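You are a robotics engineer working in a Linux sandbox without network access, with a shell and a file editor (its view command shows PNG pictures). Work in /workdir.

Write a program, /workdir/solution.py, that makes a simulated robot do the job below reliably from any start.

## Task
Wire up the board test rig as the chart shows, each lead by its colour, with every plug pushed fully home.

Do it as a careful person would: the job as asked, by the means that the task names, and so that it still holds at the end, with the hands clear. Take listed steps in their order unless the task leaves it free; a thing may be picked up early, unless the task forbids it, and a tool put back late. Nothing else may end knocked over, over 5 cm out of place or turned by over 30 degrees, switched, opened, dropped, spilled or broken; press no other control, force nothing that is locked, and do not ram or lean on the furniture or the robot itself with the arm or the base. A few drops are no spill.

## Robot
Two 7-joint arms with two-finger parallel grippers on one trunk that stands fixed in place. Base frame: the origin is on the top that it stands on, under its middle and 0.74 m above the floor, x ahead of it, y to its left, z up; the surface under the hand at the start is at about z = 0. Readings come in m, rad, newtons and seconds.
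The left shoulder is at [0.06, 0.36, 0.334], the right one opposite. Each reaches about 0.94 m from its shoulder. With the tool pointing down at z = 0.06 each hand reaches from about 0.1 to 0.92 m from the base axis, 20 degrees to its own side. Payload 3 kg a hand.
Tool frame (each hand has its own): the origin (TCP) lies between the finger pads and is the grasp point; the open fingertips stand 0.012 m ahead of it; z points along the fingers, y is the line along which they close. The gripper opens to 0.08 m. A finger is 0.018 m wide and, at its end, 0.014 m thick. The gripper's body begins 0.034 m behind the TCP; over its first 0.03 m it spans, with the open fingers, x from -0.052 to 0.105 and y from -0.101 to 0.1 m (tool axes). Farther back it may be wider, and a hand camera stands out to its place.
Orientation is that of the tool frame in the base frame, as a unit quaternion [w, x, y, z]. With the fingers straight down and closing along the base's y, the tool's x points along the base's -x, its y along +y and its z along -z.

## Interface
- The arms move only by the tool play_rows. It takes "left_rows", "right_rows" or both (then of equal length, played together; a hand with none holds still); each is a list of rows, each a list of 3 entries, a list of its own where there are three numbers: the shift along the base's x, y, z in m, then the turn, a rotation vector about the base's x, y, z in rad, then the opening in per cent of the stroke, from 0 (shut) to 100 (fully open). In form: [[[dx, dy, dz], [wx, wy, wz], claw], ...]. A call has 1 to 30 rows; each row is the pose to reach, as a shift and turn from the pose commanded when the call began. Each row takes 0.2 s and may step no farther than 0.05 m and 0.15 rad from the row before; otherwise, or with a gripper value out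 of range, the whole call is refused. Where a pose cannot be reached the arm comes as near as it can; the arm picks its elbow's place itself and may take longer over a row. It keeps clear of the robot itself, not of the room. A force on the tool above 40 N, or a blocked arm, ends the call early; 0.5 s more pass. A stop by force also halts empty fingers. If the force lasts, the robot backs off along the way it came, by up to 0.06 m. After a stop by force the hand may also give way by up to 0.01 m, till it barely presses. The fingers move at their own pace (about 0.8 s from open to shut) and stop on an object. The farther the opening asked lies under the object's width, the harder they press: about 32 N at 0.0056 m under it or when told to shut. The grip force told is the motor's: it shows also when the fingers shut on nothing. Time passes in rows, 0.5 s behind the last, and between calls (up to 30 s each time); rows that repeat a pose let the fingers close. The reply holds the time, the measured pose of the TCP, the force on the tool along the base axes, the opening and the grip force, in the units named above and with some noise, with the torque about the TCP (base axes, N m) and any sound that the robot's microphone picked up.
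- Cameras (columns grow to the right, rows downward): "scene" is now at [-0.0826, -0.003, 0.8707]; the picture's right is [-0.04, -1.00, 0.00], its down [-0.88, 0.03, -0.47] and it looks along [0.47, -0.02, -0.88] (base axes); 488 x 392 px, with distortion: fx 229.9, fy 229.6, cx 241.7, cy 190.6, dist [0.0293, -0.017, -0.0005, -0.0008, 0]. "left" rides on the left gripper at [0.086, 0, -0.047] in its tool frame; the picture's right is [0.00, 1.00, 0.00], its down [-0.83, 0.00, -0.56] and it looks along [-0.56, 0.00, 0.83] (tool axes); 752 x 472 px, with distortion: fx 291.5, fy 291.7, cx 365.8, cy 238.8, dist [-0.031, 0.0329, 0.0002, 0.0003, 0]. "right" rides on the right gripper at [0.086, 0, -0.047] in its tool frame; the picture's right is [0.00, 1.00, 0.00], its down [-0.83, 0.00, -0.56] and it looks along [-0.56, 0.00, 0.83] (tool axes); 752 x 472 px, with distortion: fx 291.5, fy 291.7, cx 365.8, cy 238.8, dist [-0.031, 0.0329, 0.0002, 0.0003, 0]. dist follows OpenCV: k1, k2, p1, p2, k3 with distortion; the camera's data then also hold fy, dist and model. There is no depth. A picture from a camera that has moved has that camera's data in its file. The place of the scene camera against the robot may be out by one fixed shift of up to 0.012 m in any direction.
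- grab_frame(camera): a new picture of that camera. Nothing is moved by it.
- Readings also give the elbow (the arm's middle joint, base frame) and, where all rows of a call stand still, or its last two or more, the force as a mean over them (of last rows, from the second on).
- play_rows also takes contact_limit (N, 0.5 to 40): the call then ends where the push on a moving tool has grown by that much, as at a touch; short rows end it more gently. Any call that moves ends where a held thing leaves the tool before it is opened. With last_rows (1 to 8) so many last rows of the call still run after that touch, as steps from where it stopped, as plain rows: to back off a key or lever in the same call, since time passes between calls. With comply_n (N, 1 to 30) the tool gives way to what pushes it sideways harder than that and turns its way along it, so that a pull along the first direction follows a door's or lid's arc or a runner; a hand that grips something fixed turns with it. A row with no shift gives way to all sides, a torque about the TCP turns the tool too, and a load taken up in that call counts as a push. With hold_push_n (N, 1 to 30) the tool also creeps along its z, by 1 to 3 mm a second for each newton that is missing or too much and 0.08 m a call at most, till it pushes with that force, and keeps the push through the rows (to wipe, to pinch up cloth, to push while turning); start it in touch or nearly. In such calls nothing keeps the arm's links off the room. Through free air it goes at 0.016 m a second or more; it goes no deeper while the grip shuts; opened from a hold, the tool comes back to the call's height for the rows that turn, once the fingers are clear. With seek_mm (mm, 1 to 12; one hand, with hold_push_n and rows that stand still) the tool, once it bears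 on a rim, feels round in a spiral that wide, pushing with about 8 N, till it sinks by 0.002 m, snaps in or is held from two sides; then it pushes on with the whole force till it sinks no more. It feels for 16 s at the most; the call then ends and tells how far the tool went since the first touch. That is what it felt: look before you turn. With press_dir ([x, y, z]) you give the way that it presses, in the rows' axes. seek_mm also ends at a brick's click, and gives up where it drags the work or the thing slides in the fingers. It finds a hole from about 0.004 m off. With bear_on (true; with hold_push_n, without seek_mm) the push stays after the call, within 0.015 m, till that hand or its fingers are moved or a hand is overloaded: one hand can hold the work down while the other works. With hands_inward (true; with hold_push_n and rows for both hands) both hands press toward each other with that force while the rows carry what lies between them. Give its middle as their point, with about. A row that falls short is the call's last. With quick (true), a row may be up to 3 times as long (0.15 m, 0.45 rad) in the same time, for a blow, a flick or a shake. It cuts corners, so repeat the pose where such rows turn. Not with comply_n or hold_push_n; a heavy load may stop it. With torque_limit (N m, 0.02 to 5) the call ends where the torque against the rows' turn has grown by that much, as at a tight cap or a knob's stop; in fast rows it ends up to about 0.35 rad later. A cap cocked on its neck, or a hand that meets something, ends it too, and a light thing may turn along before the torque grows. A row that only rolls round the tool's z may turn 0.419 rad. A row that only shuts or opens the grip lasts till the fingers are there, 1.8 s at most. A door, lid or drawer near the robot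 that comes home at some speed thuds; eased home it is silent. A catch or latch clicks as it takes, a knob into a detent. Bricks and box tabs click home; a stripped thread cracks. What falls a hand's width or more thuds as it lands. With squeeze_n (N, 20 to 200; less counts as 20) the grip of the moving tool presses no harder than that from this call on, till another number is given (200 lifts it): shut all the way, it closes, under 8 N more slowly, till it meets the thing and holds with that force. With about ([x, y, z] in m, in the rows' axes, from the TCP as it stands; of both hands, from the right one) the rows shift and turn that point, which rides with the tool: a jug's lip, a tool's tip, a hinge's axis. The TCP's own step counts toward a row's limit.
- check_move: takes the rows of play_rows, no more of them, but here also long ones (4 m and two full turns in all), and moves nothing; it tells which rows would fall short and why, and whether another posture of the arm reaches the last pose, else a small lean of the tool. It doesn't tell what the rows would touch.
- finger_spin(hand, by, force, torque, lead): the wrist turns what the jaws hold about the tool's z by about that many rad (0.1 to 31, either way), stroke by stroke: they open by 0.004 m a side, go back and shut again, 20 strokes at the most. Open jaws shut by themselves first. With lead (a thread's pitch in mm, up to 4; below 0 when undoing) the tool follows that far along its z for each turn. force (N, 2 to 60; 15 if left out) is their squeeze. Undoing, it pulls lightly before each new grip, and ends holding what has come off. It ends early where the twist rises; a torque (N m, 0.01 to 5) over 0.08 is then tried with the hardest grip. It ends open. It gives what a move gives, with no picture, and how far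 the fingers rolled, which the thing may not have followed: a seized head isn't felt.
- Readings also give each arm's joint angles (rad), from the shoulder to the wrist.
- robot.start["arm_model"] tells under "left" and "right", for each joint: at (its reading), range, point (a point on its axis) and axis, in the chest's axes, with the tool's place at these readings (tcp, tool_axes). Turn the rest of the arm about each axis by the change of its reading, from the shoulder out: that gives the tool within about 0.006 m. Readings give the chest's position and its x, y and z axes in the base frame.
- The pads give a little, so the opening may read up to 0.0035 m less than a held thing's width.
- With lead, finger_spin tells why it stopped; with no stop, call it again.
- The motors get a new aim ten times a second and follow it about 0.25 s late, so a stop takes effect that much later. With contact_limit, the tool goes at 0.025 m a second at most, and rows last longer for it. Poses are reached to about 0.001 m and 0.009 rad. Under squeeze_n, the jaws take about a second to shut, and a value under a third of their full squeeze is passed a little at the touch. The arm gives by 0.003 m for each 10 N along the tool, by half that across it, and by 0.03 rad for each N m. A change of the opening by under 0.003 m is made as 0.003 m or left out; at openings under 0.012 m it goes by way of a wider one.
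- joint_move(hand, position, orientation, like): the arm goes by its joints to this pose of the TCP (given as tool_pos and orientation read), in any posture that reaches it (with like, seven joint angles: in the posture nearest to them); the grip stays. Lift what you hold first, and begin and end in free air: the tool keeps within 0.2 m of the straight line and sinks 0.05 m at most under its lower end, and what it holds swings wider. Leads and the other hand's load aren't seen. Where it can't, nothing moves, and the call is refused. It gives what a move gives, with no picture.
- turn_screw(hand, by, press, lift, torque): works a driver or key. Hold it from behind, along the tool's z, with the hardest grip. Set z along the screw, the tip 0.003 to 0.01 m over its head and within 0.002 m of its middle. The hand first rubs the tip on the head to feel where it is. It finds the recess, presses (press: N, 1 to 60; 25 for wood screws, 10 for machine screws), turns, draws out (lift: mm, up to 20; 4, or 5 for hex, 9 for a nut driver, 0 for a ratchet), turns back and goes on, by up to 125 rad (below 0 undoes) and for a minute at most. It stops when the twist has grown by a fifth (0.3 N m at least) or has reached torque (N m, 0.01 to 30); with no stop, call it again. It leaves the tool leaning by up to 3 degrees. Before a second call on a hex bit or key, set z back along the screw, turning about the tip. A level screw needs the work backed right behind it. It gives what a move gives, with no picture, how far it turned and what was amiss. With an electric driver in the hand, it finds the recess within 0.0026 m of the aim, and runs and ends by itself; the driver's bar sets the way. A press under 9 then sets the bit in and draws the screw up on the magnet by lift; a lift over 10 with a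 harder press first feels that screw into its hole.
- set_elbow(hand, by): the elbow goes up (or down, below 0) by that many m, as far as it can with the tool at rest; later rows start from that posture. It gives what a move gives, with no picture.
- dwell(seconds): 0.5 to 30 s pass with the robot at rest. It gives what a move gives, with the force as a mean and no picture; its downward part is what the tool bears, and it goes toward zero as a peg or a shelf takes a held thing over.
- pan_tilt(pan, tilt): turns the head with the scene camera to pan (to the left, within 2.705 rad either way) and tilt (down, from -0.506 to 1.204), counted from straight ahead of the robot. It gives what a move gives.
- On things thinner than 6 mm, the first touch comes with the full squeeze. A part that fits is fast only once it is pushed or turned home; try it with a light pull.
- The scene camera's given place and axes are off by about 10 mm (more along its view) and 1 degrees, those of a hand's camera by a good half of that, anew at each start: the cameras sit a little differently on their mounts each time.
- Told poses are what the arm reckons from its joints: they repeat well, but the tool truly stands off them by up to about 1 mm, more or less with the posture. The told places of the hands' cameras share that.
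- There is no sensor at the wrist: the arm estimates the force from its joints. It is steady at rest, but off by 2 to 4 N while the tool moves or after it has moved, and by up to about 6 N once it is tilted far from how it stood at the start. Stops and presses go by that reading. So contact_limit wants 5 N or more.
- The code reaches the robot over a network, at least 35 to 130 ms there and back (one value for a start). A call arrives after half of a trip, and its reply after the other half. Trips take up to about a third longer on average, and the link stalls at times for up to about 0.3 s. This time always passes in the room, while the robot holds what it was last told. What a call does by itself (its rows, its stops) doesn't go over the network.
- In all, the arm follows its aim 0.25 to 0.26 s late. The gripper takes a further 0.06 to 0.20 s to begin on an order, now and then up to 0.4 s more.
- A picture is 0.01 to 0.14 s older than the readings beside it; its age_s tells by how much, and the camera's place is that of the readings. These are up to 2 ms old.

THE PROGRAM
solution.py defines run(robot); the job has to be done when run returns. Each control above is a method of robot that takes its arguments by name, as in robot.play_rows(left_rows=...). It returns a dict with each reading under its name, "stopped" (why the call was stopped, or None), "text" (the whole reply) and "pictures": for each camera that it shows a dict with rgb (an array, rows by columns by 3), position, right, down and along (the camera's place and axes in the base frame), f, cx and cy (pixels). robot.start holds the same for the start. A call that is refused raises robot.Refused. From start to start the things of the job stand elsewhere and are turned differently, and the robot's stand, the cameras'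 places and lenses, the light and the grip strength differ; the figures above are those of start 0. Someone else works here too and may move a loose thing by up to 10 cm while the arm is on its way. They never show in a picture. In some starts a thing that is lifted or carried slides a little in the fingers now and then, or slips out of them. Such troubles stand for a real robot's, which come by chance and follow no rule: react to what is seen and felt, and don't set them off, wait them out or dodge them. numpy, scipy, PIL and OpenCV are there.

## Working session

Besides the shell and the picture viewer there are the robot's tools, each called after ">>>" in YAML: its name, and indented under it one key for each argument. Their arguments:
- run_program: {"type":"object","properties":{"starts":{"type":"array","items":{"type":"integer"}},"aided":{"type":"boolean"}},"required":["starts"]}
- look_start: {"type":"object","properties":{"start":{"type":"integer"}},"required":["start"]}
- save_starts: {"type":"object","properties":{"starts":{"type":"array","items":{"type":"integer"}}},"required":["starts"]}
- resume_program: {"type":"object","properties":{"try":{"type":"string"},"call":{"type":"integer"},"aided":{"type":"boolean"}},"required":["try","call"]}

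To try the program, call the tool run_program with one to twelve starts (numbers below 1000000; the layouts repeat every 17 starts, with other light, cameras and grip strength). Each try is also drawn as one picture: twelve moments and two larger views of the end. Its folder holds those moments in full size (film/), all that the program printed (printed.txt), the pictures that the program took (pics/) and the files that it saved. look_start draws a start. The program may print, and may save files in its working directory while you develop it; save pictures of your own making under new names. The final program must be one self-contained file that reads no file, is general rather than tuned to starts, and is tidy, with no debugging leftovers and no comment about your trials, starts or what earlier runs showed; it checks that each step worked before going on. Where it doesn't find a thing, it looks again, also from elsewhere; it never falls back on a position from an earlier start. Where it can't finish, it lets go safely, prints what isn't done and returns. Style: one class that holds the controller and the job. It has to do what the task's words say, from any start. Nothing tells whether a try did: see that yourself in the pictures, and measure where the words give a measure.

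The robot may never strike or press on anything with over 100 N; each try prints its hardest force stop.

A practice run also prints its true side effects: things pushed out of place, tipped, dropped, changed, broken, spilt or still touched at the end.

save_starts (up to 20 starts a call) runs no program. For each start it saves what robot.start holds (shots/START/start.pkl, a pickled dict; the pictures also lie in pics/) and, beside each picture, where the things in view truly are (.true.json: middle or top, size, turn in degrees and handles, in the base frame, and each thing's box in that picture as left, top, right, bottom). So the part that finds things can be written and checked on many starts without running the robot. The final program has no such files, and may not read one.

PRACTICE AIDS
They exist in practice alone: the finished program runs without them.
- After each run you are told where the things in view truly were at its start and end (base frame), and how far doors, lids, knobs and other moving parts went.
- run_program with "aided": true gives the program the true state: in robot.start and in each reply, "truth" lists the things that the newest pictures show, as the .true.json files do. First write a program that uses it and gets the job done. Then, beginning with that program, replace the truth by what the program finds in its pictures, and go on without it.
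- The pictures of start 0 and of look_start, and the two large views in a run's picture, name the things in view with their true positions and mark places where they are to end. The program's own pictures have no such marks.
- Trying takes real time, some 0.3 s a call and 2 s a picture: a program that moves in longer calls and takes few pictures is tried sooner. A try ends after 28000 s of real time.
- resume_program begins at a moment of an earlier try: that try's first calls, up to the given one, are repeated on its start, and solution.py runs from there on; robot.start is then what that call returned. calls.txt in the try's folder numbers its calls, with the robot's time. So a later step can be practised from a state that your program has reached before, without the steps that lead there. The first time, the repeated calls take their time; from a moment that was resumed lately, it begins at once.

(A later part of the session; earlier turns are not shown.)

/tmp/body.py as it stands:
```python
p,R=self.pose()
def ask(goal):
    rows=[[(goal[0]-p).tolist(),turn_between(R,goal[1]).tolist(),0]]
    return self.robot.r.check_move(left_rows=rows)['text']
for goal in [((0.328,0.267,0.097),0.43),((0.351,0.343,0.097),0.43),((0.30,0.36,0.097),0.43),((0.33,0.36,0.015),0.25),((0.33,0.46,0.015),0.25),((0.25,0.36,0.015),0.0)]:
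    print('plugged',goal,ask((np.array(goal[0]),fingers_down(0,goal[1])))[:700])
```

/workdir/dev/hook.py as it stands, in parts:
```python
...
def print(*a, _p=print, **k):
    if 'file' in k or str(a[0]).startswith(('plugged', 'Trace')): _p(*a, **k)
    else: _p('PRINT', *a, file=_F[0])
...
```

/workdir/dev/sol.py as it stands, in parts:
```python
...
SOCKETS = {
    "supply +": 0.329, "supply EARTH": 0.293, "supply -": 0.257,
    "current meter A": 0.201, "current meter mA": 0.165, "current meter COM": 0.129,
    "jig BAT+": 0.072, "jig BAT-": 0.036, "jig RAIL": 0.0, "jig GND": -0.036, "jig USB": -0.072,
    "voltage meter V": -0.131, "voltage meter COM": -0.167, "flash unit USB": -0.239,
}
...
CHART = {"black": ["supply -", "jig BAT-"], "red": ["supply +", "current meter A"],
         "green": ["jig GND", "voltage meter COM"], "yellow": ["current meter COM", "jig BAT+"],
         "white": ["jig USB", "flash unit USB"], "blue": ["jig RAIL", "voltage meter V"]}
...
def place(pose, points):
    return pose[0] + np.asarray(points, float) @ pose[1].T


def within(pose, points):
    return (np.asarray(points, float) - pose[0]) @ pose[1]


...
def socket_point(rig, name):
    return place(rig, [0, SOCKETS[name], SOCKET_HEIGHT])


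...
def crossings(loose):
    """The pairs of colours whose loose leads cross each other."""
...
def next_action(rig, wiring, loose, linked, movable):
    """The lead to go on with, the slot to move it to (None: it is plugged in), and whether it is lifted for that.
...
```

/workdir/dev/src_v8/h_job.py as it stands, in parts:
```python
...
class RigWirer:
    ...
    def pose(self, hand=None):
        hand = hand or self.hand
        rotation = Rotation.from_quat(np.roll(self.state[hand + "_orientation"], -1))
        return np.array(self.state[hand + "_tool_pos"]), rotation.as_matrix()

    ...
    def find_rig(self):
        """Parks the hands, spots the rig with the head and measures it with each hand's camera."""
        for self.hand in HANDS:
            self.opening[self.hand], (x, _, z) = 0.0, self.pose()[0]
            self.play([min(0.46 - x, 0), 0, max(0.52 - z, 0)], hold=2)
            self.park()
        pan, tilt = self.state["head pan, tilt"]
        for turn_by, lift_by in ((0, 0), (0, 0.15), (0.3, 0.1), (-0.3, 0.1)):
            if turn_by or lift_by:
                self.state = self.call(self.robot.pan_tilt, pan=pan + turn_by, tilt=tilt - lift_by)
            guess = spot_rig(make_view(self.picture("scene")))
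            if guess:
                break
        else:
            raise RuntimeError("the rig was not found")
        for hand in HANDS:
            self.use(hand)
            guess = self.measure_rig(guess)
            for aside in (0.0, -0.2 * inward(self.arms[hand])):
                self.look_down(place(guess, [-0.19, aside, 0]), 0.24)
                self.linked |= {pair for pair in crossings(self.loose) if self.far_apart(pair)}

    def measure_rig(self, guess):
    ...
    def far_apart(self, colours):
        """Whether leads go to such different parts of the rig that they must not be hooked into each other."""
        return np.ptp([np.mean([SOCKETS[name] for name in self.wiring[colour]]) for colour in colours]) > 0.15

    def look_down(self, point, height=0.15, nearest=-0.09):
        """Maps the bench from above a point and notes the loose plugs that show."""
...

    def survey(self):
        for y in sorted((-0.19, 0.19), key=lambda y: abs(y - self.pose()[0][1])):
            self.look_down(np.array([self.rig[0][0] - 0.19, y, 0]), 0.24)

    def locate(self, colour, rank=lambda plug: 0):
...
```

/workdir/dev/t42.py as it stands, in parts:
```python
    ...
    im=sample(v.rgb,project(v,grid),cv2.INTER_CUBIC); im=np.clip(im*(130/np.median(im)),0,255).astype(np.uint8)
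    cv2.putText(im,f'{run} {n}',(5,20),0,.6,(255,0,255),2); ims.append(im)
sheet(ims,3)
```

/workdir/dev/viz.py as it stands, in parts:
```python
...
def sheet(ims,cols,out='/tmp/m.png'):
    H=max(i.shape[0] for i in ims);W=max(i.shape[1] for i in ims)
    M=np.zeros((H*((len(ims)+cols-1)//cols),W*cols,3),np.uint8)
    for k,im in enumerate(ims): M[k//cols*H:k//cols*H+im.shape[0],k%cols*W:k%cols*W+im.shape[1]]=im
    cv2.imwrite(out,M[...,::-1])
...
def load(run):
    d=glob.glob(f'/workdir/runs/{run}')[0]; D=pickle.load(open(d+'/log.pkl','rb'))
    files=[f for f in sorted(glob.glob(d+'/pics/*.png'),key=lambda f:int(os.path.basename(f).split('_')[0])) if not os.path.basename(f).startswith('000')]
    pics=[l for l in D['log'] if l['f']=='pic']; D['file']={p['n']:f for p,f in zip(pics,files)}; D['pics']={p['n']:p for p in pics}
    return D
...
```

```bash
cd /workdir; sed -n 278,304p src/h_job.py; cat dev/hook.py; cat dev/viz.py; head -30 dev/t78.py; head -30 dev/t72.py
```

```text
            raise RuntimeError("something lies under the hand")
        self.set_fingers(0.0, FULL_GRIP if grasp.on_body and not step.name else LIGHT_GRIP)
        if step.name and self.gap > THICKEST_CABLE:
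            self.flatten(height + short[2] + 0.002)
        if grasp.on_body:
            self.check_hold(plug.shape)
        elif not EMPTY_GAP < self.gap < (plug.shape.widest if grasp.behind < 0.025 else THICKEST_CABLE):
            raise RuntimeError("the cable is not between the fingers")
        self.missed.pop()

    def approach(self, plug, grasp, bench):
        """Brings the open fingers right over a grasp; gives its pose after a second look from close by.

        Among hanging cables the fingers come down shut and push them aside, so that none gets between them.
        """
        tool, sweeping = grasp.tool, grasp.hanging > 4
        self.travel((np.r_[tool[0][:2], CLEAR_HEIGHT], tool[1]), onward=[tool, *grasp.onward])
        self.opening[self.hand] = 0.0 if sweeping else grasp.opening
        self.move(shifted(tool, [0, 0, 0.046]), hold=1)
        if grasp.on_body:
            pose, fits = fit_plug(self.look(), grey_near(bench, plug.middle), plug.colour, plug.pose,
                                  [0.002, 0.003, 0.001, 0.05, 0.03, 0.06], 10.0)
            if fits.sum() > 20 and fits.mean() > 0.4:
                tool = grasp_pose(pose, grasp)
            elif grasp.hanging + grasp.lying == 0 and misses_near(tool, self.missed) < 2:
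                raise RuntimeError("the plug is no longer where it was seen")
        above = shifted(tool, [0, 0, 0.0145 - grasp.height])


# ================= practice only
import pickle as _pk, functools as _ft, traceback as _tb
np.set_printoptions(precision=1, suppress=True, linewidth=250)
_LOG = []; _F = [None]; _ST = SimpleNamespace(n=0, pic=None, truth=None, clock=0)
def _say(*a): print(*a, file=_F[0], flush=True)
def _pose(p): return '%s e%s' % (np.asarray(p[0]) * 1000, Rotation.from_matrix(p[1]).as_euler('xyz', degrees=True))
def _fmt(v):
    if isinstance(v, tuple) and len(v) == 2 and getattr(v[1], 'shape', 0) == (3, 3): return _pose(v)
    if isinstance(v, np.ndarray): return str(v * 1000) if v.size <= 7 else 'arr'
    if isinstance(v, SimpleNamespace):
        if hasattr(v, 'clarity'): return '<%s %s yaw %.0f c%.2f%s>' % (v.colour, v.middle * 1000, np.degrees(yaw_of(v.pose[1])), v.clarity, ' out %.1f' % (v.out * 1000) if hasattr(v, 'out') else '')
        if hasattr(v, 'tilt'): return '<at %s yaw %.1f tilt %.2f b%d l%d h%d>' % (v.point[:2] * 1000, v.yaw, v.tilt, v.bodies, v.lying, v.hanging)
        if hasattr(v, 'lifting'): return '%s %s %s >%s %s land %s cost %.1f' % ('PLUG' if v.name else 'FETCH', v.hand[0], _fmt(v.plug), v.name or '%.0f' % (getattr(v, 'near_spots', v.spots)[0][1][1] * 1000), _fmt(v.grasp), _fmt(getattr(v, 'far_spot', None)), v.cost)
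        if hasattr(v, 'plugs'): return ' '.join(_fmt(p) for c in v.plugs for p in v.plugs[c])
        return '_'
    if isinstance(v, (list, tuple)): return '(' + ', '.join(_fmt(x) for x in v) + ')'
    if isinstance(v, set): return str([tuple(x) for x in v])
    if isinstance(v, dict): return '{}'
    if isinstance(v, float): return '%.3f' % v
    return str(v)[:60]
def _slim(v):
    if isinstance(v, SimpleNamespace):
        if hasattr(v, 'grid'): return ('bench', _slim(v.view))
        if hasattr(v, 'lifting'): return SimpleNamespace(**{k: _slim(x) for k, x in vars(v).items() if 'spots' not in k})
        if hasattr(v, 'lens') or hasattr(v, 'clarity'): return SimpleNamespace(**{k: x for k, x in vars(v).items() if k not in ('rgb', 'bench', 'bodies', 'lying', 'hanging')})
        return v
    if isinstance(v, np.ndarray): return v if v.size < 400 else None
    if isinstance(v, list) and len(v) > 100: return None
    if isinstance(v, (list, tuple)): return type(v)(_slim(x) for x in v)
    if isinstance(v, dict): return {k: _slim(x) for k, x in v.items()}
    return v if isinstance(v, (str, int, float, type(None), np.number)) else None
class _Proxy:
    def __init__(s, r): s.r = r; s.start = r.start; s.Refused = r.Refused
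    def __getattr__(s, name):
        def call(**kw):
            _ST.n += 1
            try: l = getattr(s.r, name)(**kw)
            except s.r.Refused as e: _say('   #%d REFUSED' % _ST.n, name, e, np.array(kw.get('position', 0)) * 1000, np.array(kw.get('like', 0))); raise
            if name == 'grab_frame':
                _ST.pic = (_ST.n + 4, kw['camera']); _ST.truth = l.get('truth')
                _LOG.append(dict(f='pic', n=_ST.n, cam=kw['camera'], truth=_ST.truth, pic={k: v for k, v in l['pictures'][kw['camera']].items() if k != 'rgb'}))
                _say('   #%d PIC' % _ST.n); return l
            h = kw.get('hand') or ('left' if 'left_rows' in kw else 'right'); _ST.clock = l['clock']
            cmd = np.array(kw[h + '_rows'][-1][0]) * 1000 if name == 'play_rows' else ''
            _say('   #%d %s %s t%.0f' % (_ST.n, name[:5], h[0], l['clock']), cmd, '->', np.array(l[h + '_tool_pos']) * 1000, 'F', np.array(l.get(h + '_mean force', l[h + '_force'])), 'g%.1f' % (l[h + '_finger_gap'] * 1000),
                 'q', np.array(l[h + '_joint angles']) if name != 'play_rows' or kw.get('contact_limit') == 10 else '', l.get('heard') or '', 'STOP ' + l['stopped'][:130] if l['stopped'] else '', l['text'][:300] if 'seek_mm' in kw else '')
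            _LOG.append(dict(f='call', n=_ST.n, name=name, hand=h, state={k: v for k, v in l.items() if k not in ('pictures', 'text', 'truth')}))
            return l
        return call
def _wrap(f, method, before, cond=lambda a, k: True):
    @_ft.wraps(f)
    def g(*a, **k):
        b = a[1:] if method else a
        if before: _say('>', f.__name__, _fmt([x for x in b if not hasattr(x, 'grid') and not callable(x)]))
        try: r = f(*a, **k)
        except Exception as e:
            if before: _say('!!', f.__name__, repr(e))
            raise
        if not cond(a, k): return r
        if f.__name__ == 'look': r.pic = _ST.pic; return r
        if f.__name__ == 'fit_plug': _say('=', 'fit', _pose(a[3]), '->', _pose(r[0]), '%d/%d' % (r[1].sum(), len(r[1])))
        elif r is not None or not before: _say('=', f.__name__, _fmt(r))
        _LOG.append(dict(f=f.__name__, n=_ST.n, args=_slim(b), kw=k, ret=_slim(r), pic=_ST.pic))
        if f.__name__ in ('approach', 'aim') and _ST.truth:
            col = b[0].colour if f.__name__ != 'look_down' else 'none'
            _say('  truth', [(np.array(t['centre']) * 1000, t['yaw'] + 90, t['tilt']) for t in _ST.truth if t['name'] == col + ' test plug'])
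        return r
    return g
for _n in ('flatten', 'approach', 'carry_out', 'lay_out', 'aim', 'enter', 'push_home', 'level', 'let_go', 'lay_down', 'shed_cable', 'reseat', 'inspect', 'measure_rig', 'locate', 'check_plugs', 'read_chart', 'pull_out'):
    if hasattr(RigWirer, _n): setattr(RigWirer, _n, _wrap(getattr(RigWirer, _n), True, True))
for _n in ('look_down', 'look'): setattr(RigWirer, _n, _wrap(getattr(RigWirer, _n), True, False))
for _n in ('adjust', 'socket_offset', 'next_action', 'crossings', 'sweep_start', 'laying_pose', 'plug_at_socket', 'hold_on'):
    if _n != 'hold_on': globals()[_n] = _wrap(globals()[_n], False, False)
fit_plug = _wrap(fit_plug, False, False, lambda a, k: a[5] not in (4.0, 5.0))
def print(*a, _p=print, **k):
    if 'file' in k or str(a[0]).startswith(('plugged', 'Trace')): _p(*a, **k)
    else: _p('PRINT', *a, file=_F[0])
def run(robot):
    _F[0] = open('notes.txt', 'w'); w = RigWirer(_Proxy(robot))
    try: w.run()
    except Exception: _say(_tb.format_exc()); print('Trace', _tb.format_exc()[-400:])
    print('plugged', len(w.plugged), 't', _ST.clock, 'calls', _ST.n)
    _pk.dump(dict(log=_LOG, rigs=w.rigs, nominal=w.nominal, error=w.mount_error, plugged=w.plugged), open('log.pkl', 'wb'))
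import sys; sys.path.insert(0,'/workdir/dev')
from sol import *
def crop(view,share,pose,shape,size=240,half=None,text=''):
    c=project(view,place(pose,[-0.014,0,0])); d=within(view.pose,place(pose,[-0.014,0,0]))[2]
    half=half or 0.03*291/d; k=size/(2*half)
    M=np.array([[-k,0,size/2+k*c[0]],[0,-k,size/2+k*c[1]]])
    a=cv2.warpAffine(view.rgb,M,(size,size),flags=cv2.INTER_CUBIC); a=np.clip(a*(120/max(np.median(view.rgb),40)),0,255).astype(np.uint8)
    b=cv2.warpAffine((share*255).astype(np.uint8),M,(size,size),flags=cv2.INTER_LINEAR); b=np.dstack([b]*3)
    pts,_=outline(view,pose,shape)
    for p in np.r_[project(view,place(pose,pts)),project(view,place(pose,[[shape.pin,0,0]]))]:
        q=M@np.r_[p,1]
        cv2.circle(b,(int(q[0]*8),int(q[1]*8)),8,(255,0,255),-1,cv2.LINE_AA,3); cv2.circle(a,(int(q[0]*8),int(q[1]*8)),4,(0,255,255),-1,cv2.LINE_AA,3)
    cv2.putText(a,text,(2,12),0,0.4,(255,0,255),1)
    return np.hstack([a,b])
def sheet(ims,cols,out='/tmp/m.png'):
    H=max(i.shape[0] for i in ims);W=max(i.shape[1] for i in ims)
    M=np.zeros((H*((len(ims)+cols-1)//cols),W*cols,3),np.uint8)
    for k,im in enumerate(ims): M[k//cols*H:k//cols*H+im.shape[0],k%cols*W:k%cols*W+im.shape[1]]=im
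    cv2.imwrite(out,M[...,::-1])
import pickle,glob,os
np.set_printoptions(precision=1,suppress=True,linewidth=200)
def load(run):
    d=glob.glob(f'/workdir/runs/{run}')[0]; D=pickle.load(open(d+'/log.pkl','rb'))
    files=[f for f in sorted(glob.glob(d+'/pics/*.png'),key=lambda f:int(os.path.basename(f).split('_')[0])) if not os.path.basename(f).startswith('000')]
    pics=[l for l in D['log'] if l['f']=='pic']; D['file']={p['n']:f for p,f in zip(pics,files)}; D['pics']={p['n']:p for p in pics}
    return D
def getview(D,n):
    p=D['pics'][n]; pic=dict(p['pic'],rgb=cv2.imread(D['file'][n])[...,::-1].copy()); h=p['cam']
    return make_view(pic,D['nominal'][h],D['error'][h]) if h!='scene' else make_view(pic)
def getbench(D,n,plugged=()):
    rig=D['rigs'][D['pics'][n]['cam']]; return bench_map(getview(D,n),rig,plugged),rig
from viz import *
import time
np.set_printoptions(precision=2,suppress=True,linewidth=200)
B,OK=pickle.load(open('/tmp/bound.pkl','rb'))
S=pickle.load(open(glob.glob('/workdir/shots/*/start.pkl')[0],'rb'))
arms={h:arm_model(S['arm_model'][h],np.array(S['chest position'])) for h in HANDS}
for r,n,h,q in [b for b in B if b[3][4]>2.75][::14]:
    p=forward(arms[h],q[None])[0][0]; t=time.time(); pose,like=ways_out(arms[h],q,p)[0]
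    way=q+np.linspace(0,1,9)[:,None]*(like-q); T=forward(arms[h],way)
    print(r,n,p,q,'->',pose[0],like,'minz %.2f'%T[0][:,2].min(),'stray %.2f'%segment_distance(T[0],p,pose[0]).max(),'st',strain(arms[h],way).round(0)[::2],'%.1fs'%(time.time()-t))
def show(arm,q,corners,onward,gentle,tol=0.015):
    t=time.time(); path=plan_path(arm,np.array(q),corners,onward,tol,gentle)
    for pose,like in path: print('  ',pose[0],like,'m%.2f'%margins(arm,like[None]).min(),'s%.1f'%strain(arm,like[None])[0])
    print('%.1fs'%(time.time()-t)); return path[-1][1]
P=lambda x,y,z,yaw=0,t=0:(np.array([x,y,z]),fingers_down(yaw,t))
L,R=arms['left'],arms['right']
print('red supply+'); q=show(L,[1.1,-0.1,-0.5,2.7,0.2,0.9,0.4],[P(.342,.137,.15,0,-.35),P(.282,.115,.135,-.12,.48)],[P(.282,.115,.016,-.12,.48),P(.282,.115,.096,-.12,.48),P(.40,.361,.095,0,.48),P(.40,.361,.05,0,.48)],False)
show(L,[2.3,0.4,-1.,2.7,2.5,-0.1,-1.3],[P(.282,.115,.095,-.12,.48),P(.355,.343,.095,0,.25)],[P(.373,.361,.078,0,.48),P(.40,.361,.05,0,.48)],True)
print('black'); q=show(R,[2,0.5,-1.1,2,0.7,1.3,0.6],[P(.36,.04,.15,0,-.35),P(.297,.035,.135,1.0,.48)],[P(.297,.035,.016,1,.48),P(.297,.035,.096,1,.48),P(.40,.139,.095,0,.48),P(.40,.139,.05,0,.48)],False)
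print('lift'); show(R,[2.3,0.7,-1.2,2.5,1.1,0.7,0.2],[P(.328,-.006,.095,0.05,0),P(.24,.011,.17,.8),P(.24,.011,.495,2.1)],[P(.24,.11,.495,2.7)],True,0.025)
print('lift'); show(R,[2.3,0.7,-1.2,2.5,1.1,0.7,0.2],[P(.328,-.006,.095,0.05,0),P(.28,.011,.17,.8),P(.28,.011,.495,2.1)],[P(.24,.11,.495,2.7)],True,0.025)
from viz import *
import sys
# held plug at aim: true offset from the expected hold
rows=[]
for d in sorted(glob.glob('/workdir/runs/0[12]*')):
    run=os.path.basename(d)
    if int(run[:3])<13 or not os.path.exists(d+'/log.pkl'): continue
    D=pickle.load(open(d+'/log.pkl','rb')); pics={l['n']:l for l in D['log'] if l['f']=='pic'}
    for l in D['log']:
        if l['f']!='aim': continue
        plug,name,hold=l['args']; n=max(k for k in pics if k<=l['n']); p=pics[n]
        if not p['truth'] or l['n']-n>0: continue
        tool=compose(told_pose(p['pic']),invert(D['nominal'][p['cam']])); pose=compose(tool,hold)
        c=place(pose,[(plug.shape.pin-0.028)/2-0.005,0,0])
        ts=[t for t in p['truth'] if t['name']==plug.colour+' test plug' and np.linalg.norm(np.array(t['centre'])-c)<0.022]
        if not ts: rows.append((run,n,plug.colour,None)); continue
        t=ts[0]; rows.append((run,n,plug.colour,np.r_[(np.array(t['centre'])-c)*1000,t['tilt']-90]))
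pickle.dump(rows,open('/tmp/holds.pkl','wb'))
A=np.array([r[3] for r in rows if r[3] is not None]); print(len(rows),len(A),np.median(A,0),np.percentile(np.abs(A-np.median(A,0)),[68,90],axis=0))
for r in rows:
    if r[3] is not None and (np.abs(r[3]-np.median(A,0))>[3.2,2.5,2.5,7]).any(): print(*r)
```

```bash
cd /workdir/dev; cat > t91.py <<'E'
from viz import *
import sol
na=next_action.__wrapped__; cr=crossings.__wrapped__
for d in sorted(glob.glob('/workdir/runs/029*')+glob.glob('/workdir/runs/030*')):
    D=pickle.load(open(d+'/log.pkl','rb')); run=os.path.basename(d)
    init=set()
    for l in D['log']:
        if l['f']=='next_action':
            rig,wiring,loose,linked,movable=l['args']
            c=cr(loose)
            far=lambda cs: np.ptp([np.mean([SOCKETS[n] for n in CHART[x]]) for x in cs])>0.15
            print(run,l['n'],l['ret'][0],None if l['ret'][1] is None else round(l['ret'][1],2),'L' if l['ret'][2] else '',[('-'.join(p)+('*' if far(p) else '')) for p in c]) if c else None
E
python3 t91.py
```

```text
Traceback (most recent call last):
  File "/workdir/dev/t91.py", line 3, in <module>
    na=next_action.__wrapped__; cr=crossings.__wrapped__
       ^^^^^^^^^^^^^^^^^^^^^^^
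AttributeError: 'function' object has no attribute '__wrapped__'
```

```bash
cd /workdir/dev; sed -i 's/na=next_action.__wrapped__; cr=crossings.__wrapped__/na=next_action; cr=crossings/' t91.py; python3 t91.py
```

```text
029_start26 54 black 0.4  ['black-red', 'yellow-white*']
029_start26 101 blue -0.32  ['black-red', 'yellow-white*']
029_start26 146 white None  ['black-red', 'yellow-white*']
029_start26 202 green None  ['black-red']
029_start26 268 red None  ['black-red']
029_start28 49 white None  ['yellow-white*']
029_start30 329 green None  ['yellow-green*']
029_start32 49 white None  ['yellow-white*', 'green-red*']
029_start32 117 black 0.41  ['green-red*']
029_start54 49 black 0.41  ['yellow-green*']
029_start54 91 red None  ['yellow-green*']
029_start54 164 yellow 0.17 L ['yellow-green*']
029_start54 224 blue -0.32  ['green-white']
029_start65 57 blue -0.35  ['black-green*', 'green-red*']
029_start65 101 white None  ['black-green*', 'yellow-red*', 'green-red*']
029_start65 176 red 0.37 L ['black-green*', 'green-red*']
029_start65 239 green -0.13 L ['black-green*', 'black-red']
029_start65 299 yellow None  ['black-red', 'yellow-green*']
029_start65 363 green None  ['black-red']
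029_start65 451 blue None  ['black-red']
029_start65 525 red 0.36  ['black-red']
029_start65 565 black None  ['black-red']
030_start68 49 black 0.41  ['yellow-green*']
030_start68 94 red None  ['yellow-green*']
030_start68 155 blue -0.32  ['yellow-green*']
030_start68 197 white None  ['yellow-green*']
030_start68 260 yellow 0.14 L ['yellow-green*']
030_start69 49 black 0.41  ['yellow-white*']
030_start69 100 red None  ['yellow-white*']
030_start69 178 yellow 0.15 L ['yellow-white*']
030_start69 235 white None  ['green-white']
030_start70 55 red None  ['black-red']
030_start74 49 black 0.41  ['black-red', 'yellow-white*']
030_start74 93 blue -0.32  ['yellow-white*']
030_start74 138 red None  ['yellow-white*']
030_start74 203 yellow 0.19 L ['yellow-white*']
030_start74 257 white None  ['green-white']
030_start75 50 blue -0.32  ['green-red*']
030_start75 90 white None  ['green-red*']
030_start75 161 black 0.41  ['green-red*']
030_start75 207 red 0.24 L ['green-red*']
030_start75 316 green None  ['yellow-green*']
030_start80 54 black 0.4  ['blue-white', 'yellow-green*']
030_start80 100 red None  ['blue-white', 'yellow-green*']
030_start80 163 green -0.34 L ['blue-white', 'yellow-green*']
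030_start80 221 black None  ['blue-white']
030_start80 291 yellow None  ['blue-white']
030_start80 389 blue -0.02 L ['blue-white']
030_start82 58 blue -0.35  ['black-green*', 'green-red*']
030_start82 103 white None  ['black-green*', 'green-red*']
030_start82 178 red 0.36 L ['black-green*', 'yellow-red*', 'green-red*']
030_start82 242 green -0.13 L ['black-green*', 'black-red']
030_start82 303 yellow None  ['black-red', 'yellow-green*']
030_start82 367 green None  ['black-red']
030_start82 463 black None  ['black-red']
030_start83 49 white None  ['yellow-white*', 'green-red*']
030_start83 111 black 0.41  ['green-red*']
030_start83 299 green None  ['yellow-green*']
```

```bash
cd /workdir/dev; cat > t92.py <<'E'
from viz import *
ims=[]
for run,n in (('029_start30',329),('029_start65',299),('030_start75',316),('030_start82',303),('030_start83',299),('030_start75',263)):
    D=load(run)
    l=[l for l in D['log'] if l['f']=='next_action' and l['n']==n][0]
    rig,wiring,loose,linked,movable=l['args']
    print(run,n,l['ret'],movable,'->',next_action(rig,wiring,loose,{frozenset(('yellow','green'))},movable))
    im=np.full((420,760,3),200,np.uint8)
    px=lambda p:(int(380-within(rig,p)[1]*900+50),int(20-within(rig,p)[0]*1000))
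    C=dict(black=(0,0,0),red=(255,0,0),green=(0,160,0),yellow=(230,200,0),white=(255,255,255),blue=(0,0,255))
    for c in wiring:
        for nme in wiring[c]: cv2.circle(im,px(socket_point(rig,nme)),6,C[c],-1)
        if c not in loose:
            a,b=[SOCKETS[x] for x in wiring[c]]
            cv2.polylines(im,[np.array([px(place(rig,p)) for p in ([0,a,0],[-.07,a,0],[-.2,(a+b)/2,0],[-.07,b,0],[0,b,0])])],False,C[c],1)
    for c in loose:
        for p in loose[c]:
            cv2.circle(im,px(p.middle),7,C[c],-1); cv2.polylines(im,[np.array([px(f[0]) for f in p.cable])],False,C[c],3)
    cv2.putText(im,f'{run} {n}',(5,410),0,.6,(255,0,255),2); ims.append(im)
sheet(ims,2)
E
python3 t92.py
```

```text
029_start30 329 ('green', None, False) ['green', 'yellow', 'blue'] -> ('green', np.float64(0.010000000000000342), True)
029_start65 299 ('yellow', None, False) ['black', 'red', 'green', 'yellow', 'blue'] -> ('yellow', None, False)
030_start75 316 ('green', None, False) ['black', 'red', 'green', 'yellow', 'blue'] -> ('green', np.float64(-0.029999999999999694), True)
030_start82 303 ('yellow', None, False) ['black', 'red', 'green', 'yellow', 'blue'] -> ('yellow', np.float64(0.14000000000000046), True)
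030_start83 299 ('green', None, False) ['black', 'red', 'green', 'yellow', 'blue'] -> ('yellow', np.float64(0.03000000000000036), True)Traceback (most recent call last):
  File "/workdir/dev/t92.py", line 5, in <module>
    l=[l for l in D['log'] if l['f']=='next_action' and l['n']==n][0]
      ~~~~~~~~~~~~~~~~~~~~~~~~~~~~~~~~~~~~~~~~~~~~~~~~~~~~~~~~~~~~^^^
IndexError: list index out of range
```

View /tmp/m.png

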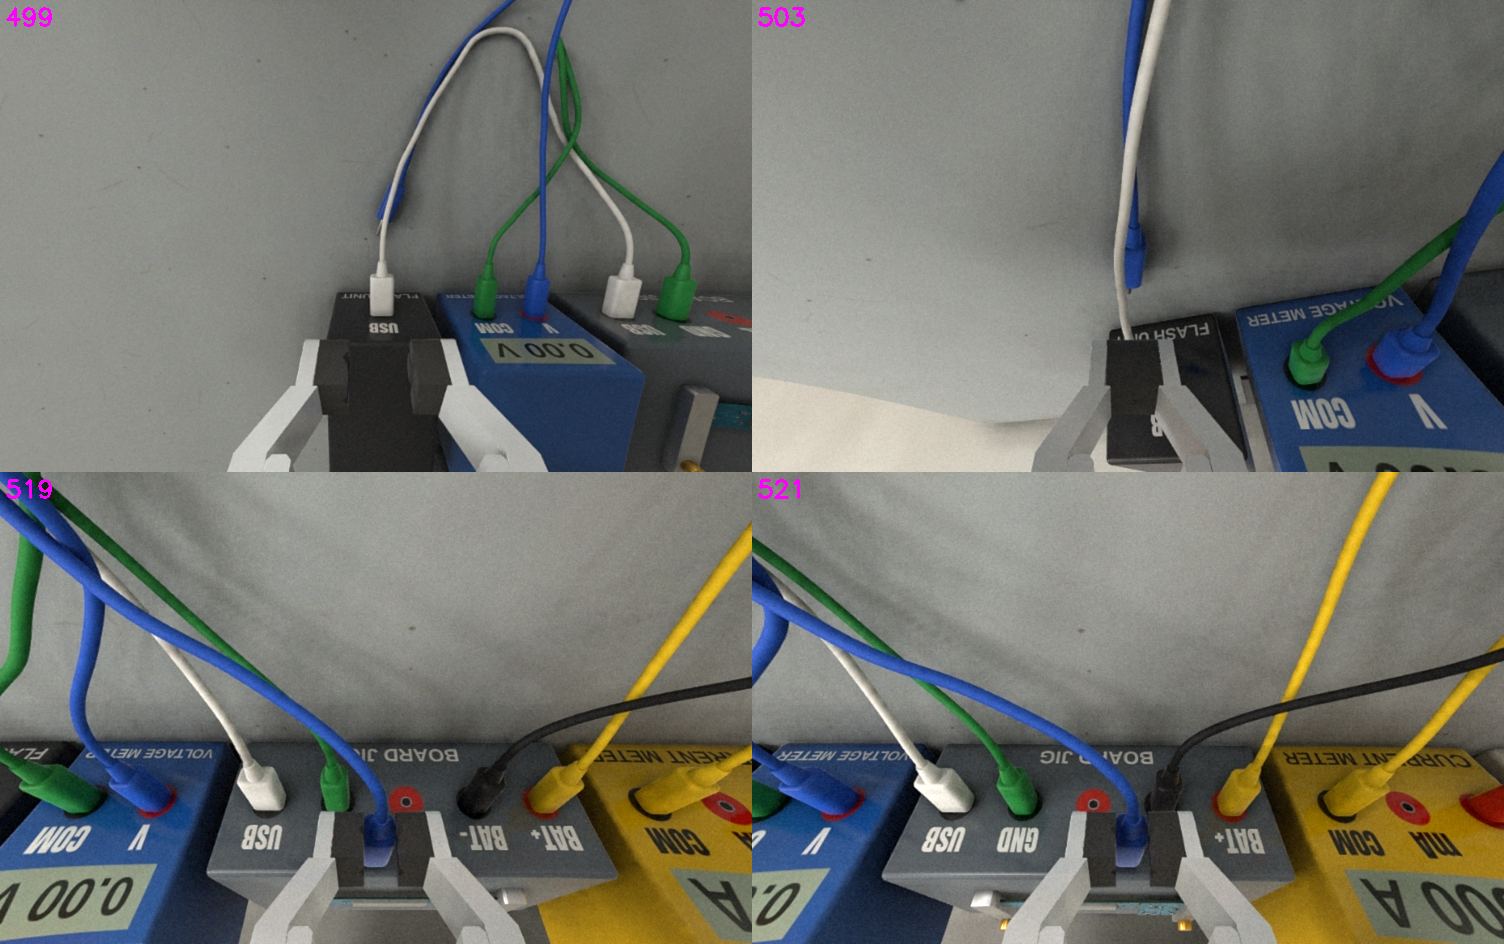

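```bash
cd /workdir/dev; sed -i "s/('030_start75',263)/('030_start75',260)/" t92.py; python3 t92.py
```

```text
029_start30 329 ('green', None, False) ['green', 'yellow', 'blue'] -> ('green', np.float64(0.010000000000000342), True)
029_start65 299 ('yellow', None, False) ['black', 'red', 'green', 'yellow', 'blue'] -> ('yellow', None, False)
030_start75 316 ('green', None, False) ['black', 'red', 'green', 'yellow', 'blue'] -> ('green', np.float64(-0.029999999999999694), True)
030_start82 303 ('yellow', None, False) ['black', 'red', 'green', 'yellow', 'blue'] -> ('yellow', np.float64(0.14000000000000046), True)
030_start83 299 ('green', None, False) ['black', 'red', 'green', 'yellow', 'blue'] -> ('yellow', np.float64(0.03000000000000036), True)
030_start75 260 ('yellow', np.float64(0.09000000000000041), True) ['black', 'red', 'green', 'yellow', 'blue'] -> ('yellow', None, False)
```

View /tmp/m.png

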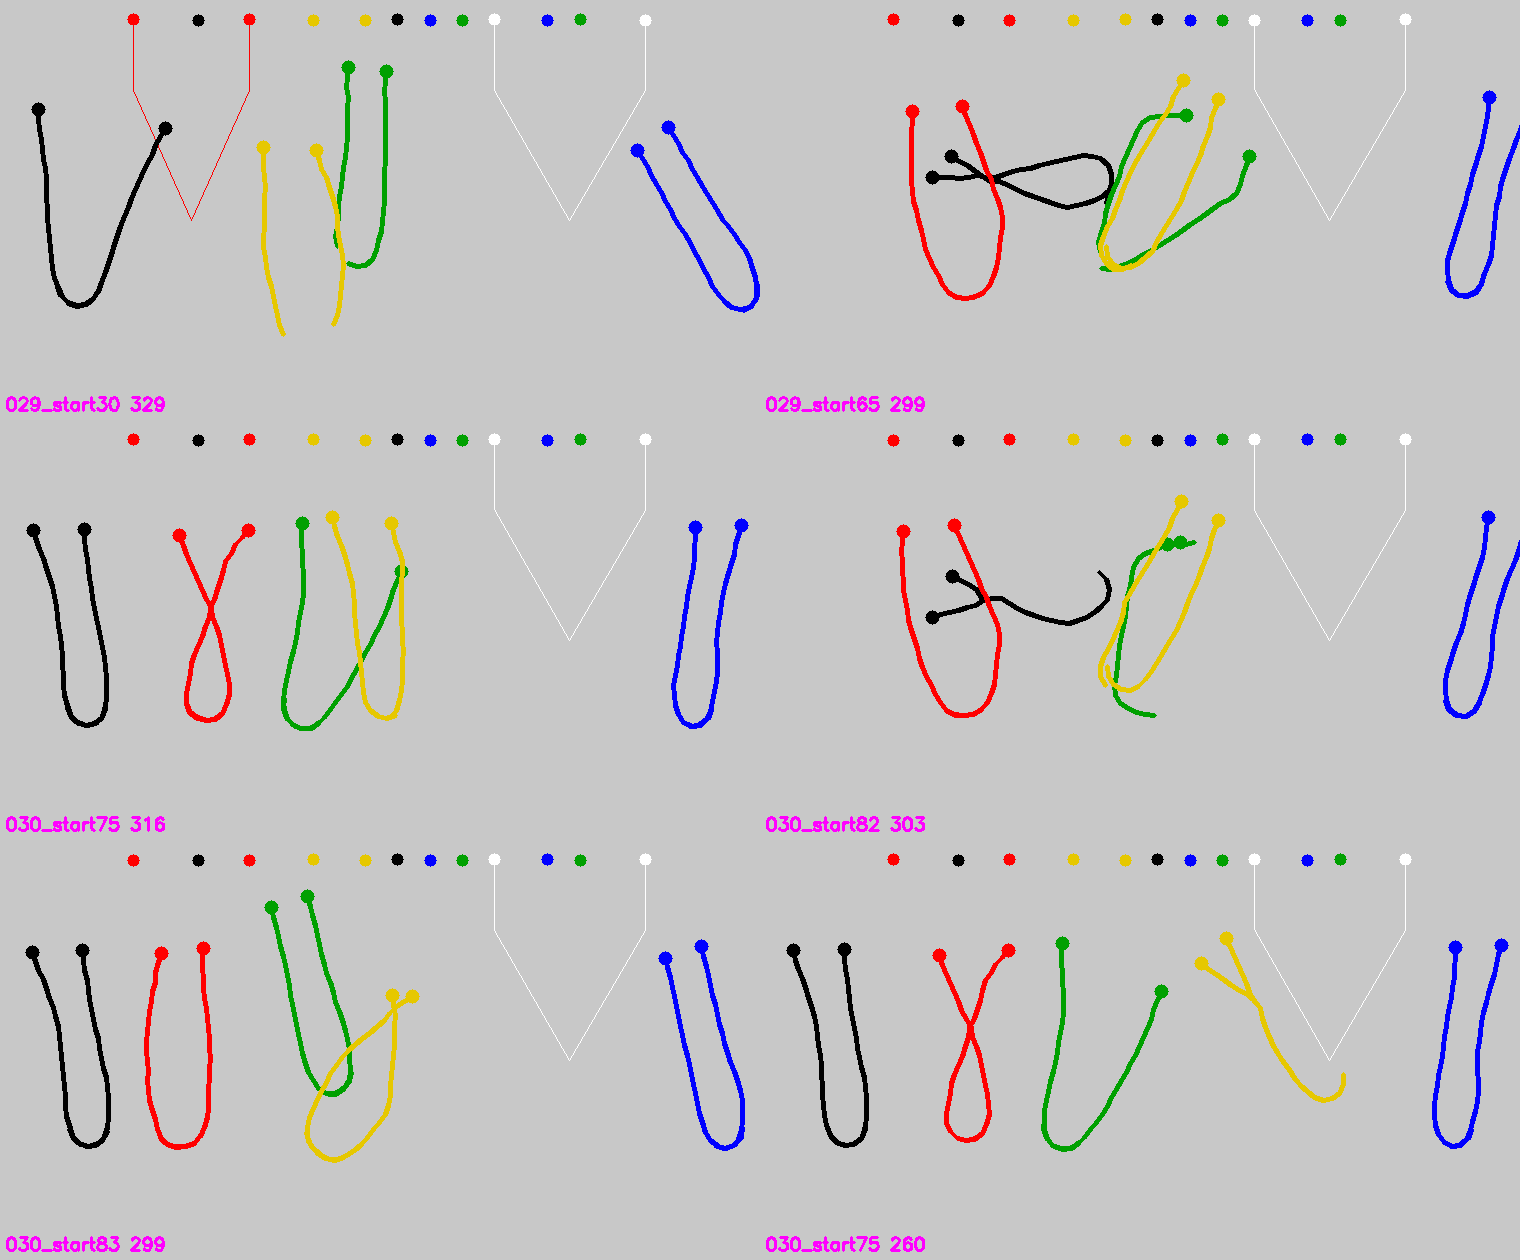

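```bash
cd /workdir; cat dev/res.py dev/ed.py dev/mk.sh; grep -h "plug_at_socket <" runs/030*/notes.txt runs/029*/notes.txt | sed 's/.*out //; s/>//' | sort -n | awk '{a[NR]=$1} END{print NR; for(i=1;i<=NR;i+=int(NR/20)) printf a[i]" "; print ""; for(i=NR-12;i<=NR;i++) printf a[i]" "}'; grep -h " pop" runs/0[23]*/notes.txt | sed 's/  */ /g' | cut -c1-200 | head
```

```text
# usage: res.py RUN call body.py  -> /tmp/ex.py (state of the run at that call + the experiment's body)
import sys; sys.path.insert(0,'/workdir/dev')
from viz import *
import re
run,call=sys.argv[1],int(sys.argv[2]); D=load(run)
st=[l for l in D['log'] if l['f']=='call' and l['n']<=call][-1]
plugged={}
T=open(glob.glob('/workdir/runs/'+run)[0]+'/notes.txt').read(); T=T[:T.index('   #%d '%call)]
for blk in T.split('> carry_out')[1:]:
    m=re.match(r' \(PLUG \w <(\w+) .*?> >(.*?) <at',blk)
    if m and 'snap' in blk.replace('not snap',''): plugged[m.group(2)]=m.group(1)
L=lambda d:'{'+', '.join('%r: tuple(map(np.array, %r))'%(k,[np.asarray(x).tolist() for x in v]) for k,v in d.items())+'}'
s=f'''
def _exp(self):
    self.wiring = CHART; self.hand = {st['hand']!r}; self.plugged = {plugged!r}
    self.rigs = {L(D['rigs'])}
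    self.nominal = {L(D['nominal'])}
    self.mount_error = {{k: np.array(v) for k, v in { {k:v.tolist() for k,v in D['error'].items()}!r}.items()}}
'''+''.join('    '+l for l in open(sys.argv[3]))+'''RigWirer.run = _exp
_i = RigWirer.__init__
def _init(self, robot):
    robot.start = dict(robot.start, pictures={h: dict(right=[1, 0, 0], down=[0, 1, 0], along=[0, 0, 1], position=[0, 0, 0]) for h in HANDS}); _i(self, robot)
RigWirer.__init__ = _init
'''
open('/tmp/ex.py','w').write(s); print(st['hand'],plugged)
import os
os.chdir('/workdir/src')
def sub(p,*pairs):
    s=open(p).read()
    for a,b in pairs:
        assert s.count(a)==1,(p,a,s.count(a)); s=s.replace(a,b)
    open(p,'w').write(s)
def between(p,a,b,new):
    s=open(p).read(); i=s.index(a); j=s.index(b,i) if b else len(s); open(p,'w').write(s[:i]+new+s[j:])
cd /workdir; cat src/[a-h]_*.py > dev/sol.py
if [ "$1" = final ]; then cp dev/sol.py solution.py; else cat dev/sol.py dev/hook.py $1 > solution.py; fi
python3 -c "import solution" && python3 -m pyflakes dev/sol.py 2>/dev/null; rm -rf __pycache__
299
-2.1 -1.6 -1.4 -1.3 -1.1 -1.0 -0.9 -0.8 -0.6 -0.5 -0.2 -0.1 0.1 0.2 0.3 0.4 0.6 0.7 0.8 1.0 1.5 4.3 
1.9 1.9 2.0 2.1 2.1 2.1 2.1 2.5 4.3 4.5 5.1 5.2 5.3 
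```

```bash
cd /workdir; grep "plug_at_socket <.*out [2-9]\." runs/030*/notes.txt runs/029*/notes.txt | sed 's/  */ /g' | cut -c6-140; python3 - <<'E'
import sys; sys.path.insert(0,'/workdir/dev'); from ed import *
sub('h_job.py',
('''                self.look_down(place(guess, [-0.19, aside, 0]), 0.24)
                self.linked |= {pair for pair in crossings(self.loose) if self.far_apart(pair)}
''','''                self.overlook(place(guess, [-0.19, aside, 0]))
'''),
('''    def survey(self):
        for y in sorted((-0.19, 0.19), key=lambda y: abs(y - self.pose()[0][1])):
            self.look_down(np.array([self.rig[0][0] - 0.19, y, 0]), 0.24)
''','''    def overlook(self, point):
        """Looks down from high up and notes the leads that cross though they go to different places."""
        self.look_down(point, 0.24)
        self.linked |= {pair for pair in crossings(self.loose) if self.far_apart(pair)}

    def survey(self):
        for y in sorted((-0.19, 0.19), key=lambda y: abs(y - self.pose()[0][1])):
            self.overlook(np.array([self.rig[0][0] - 0.19, y, 0]))
'''))
E
grep -n "lifting_path\|hold_on\|socket_grasp" src/*.py
```

```text
030_start75/notes.txt:= plug_at_socket <green [450.6 -54.7 40.3] yaw 0 c1.00 out 4.5>
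030_start75/notes.txt:= plug_at_socket <green [450.8 -54.3 40. ] yaw -1 c1.00 out 4.3>
030_start75/notes.txt:= plug_at_socket <green [454.1 -54.6 40.2] yaw -0 c1.00 out 2.0>
030_start75/notes.txt:= plug_at_socket <green [453.9 -54.5 40.1] yaw -0 c1.00 out 2.1>
030_start75/notes.txt:= plug_at_socket <green [454. -54.8 40.1] yaw 0 c1.00 out 2.1>
030_start75/notes.txt:= plug_at_socket <green [454. -54.5 40.2] yaw 0 c1.00 out 2.1>
030_start80/notes.txt:= plug_at_socket <yellow [450.4 154.1 39.8] yaw -2 c1.00 out 5.1>
030_start80/notes.txt:= plug_at_socket <yellow [450.3 154. 39.6] yaw -2 c1.00 out 5.2>
029_start32/notes.txt:= plug_at_socket <red [452.2 310.8 40.5] yaw -0 c0.66 out 5.3>
029_start38/notes.txt:= plug_at_socket <white [406.3 -41.1 40.1] yaw 1 c1.00 out 2.1>
029_start38/notes.txt:= plug_at_socket <blue [ 406.4 -100. 40.2] yaw 0 c1.00 out 2.5>
src/g_plan.py:64:def hold_on(tool, plug, grasp):
src/g_plan.py:77:        home = compose(socket, invert(hold_on(grasp.tool, plug, grasp)))
src/g_plan.py:90:def socket_grasp(rig, plug, socket):
src/g_plan.py:178:def lifting_path(arm, plug, grasp):
src/h_job.py:403:        self.held, hold = step, hold_on(self.pose(), plug, grasp)
src/h_job.py:568:                lifting, step.lifting = lifting_path(arm, plug, step.grasp)
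src/h_job.py:593:        grasp = socket_grasp(self.rig, plug, socket)
```

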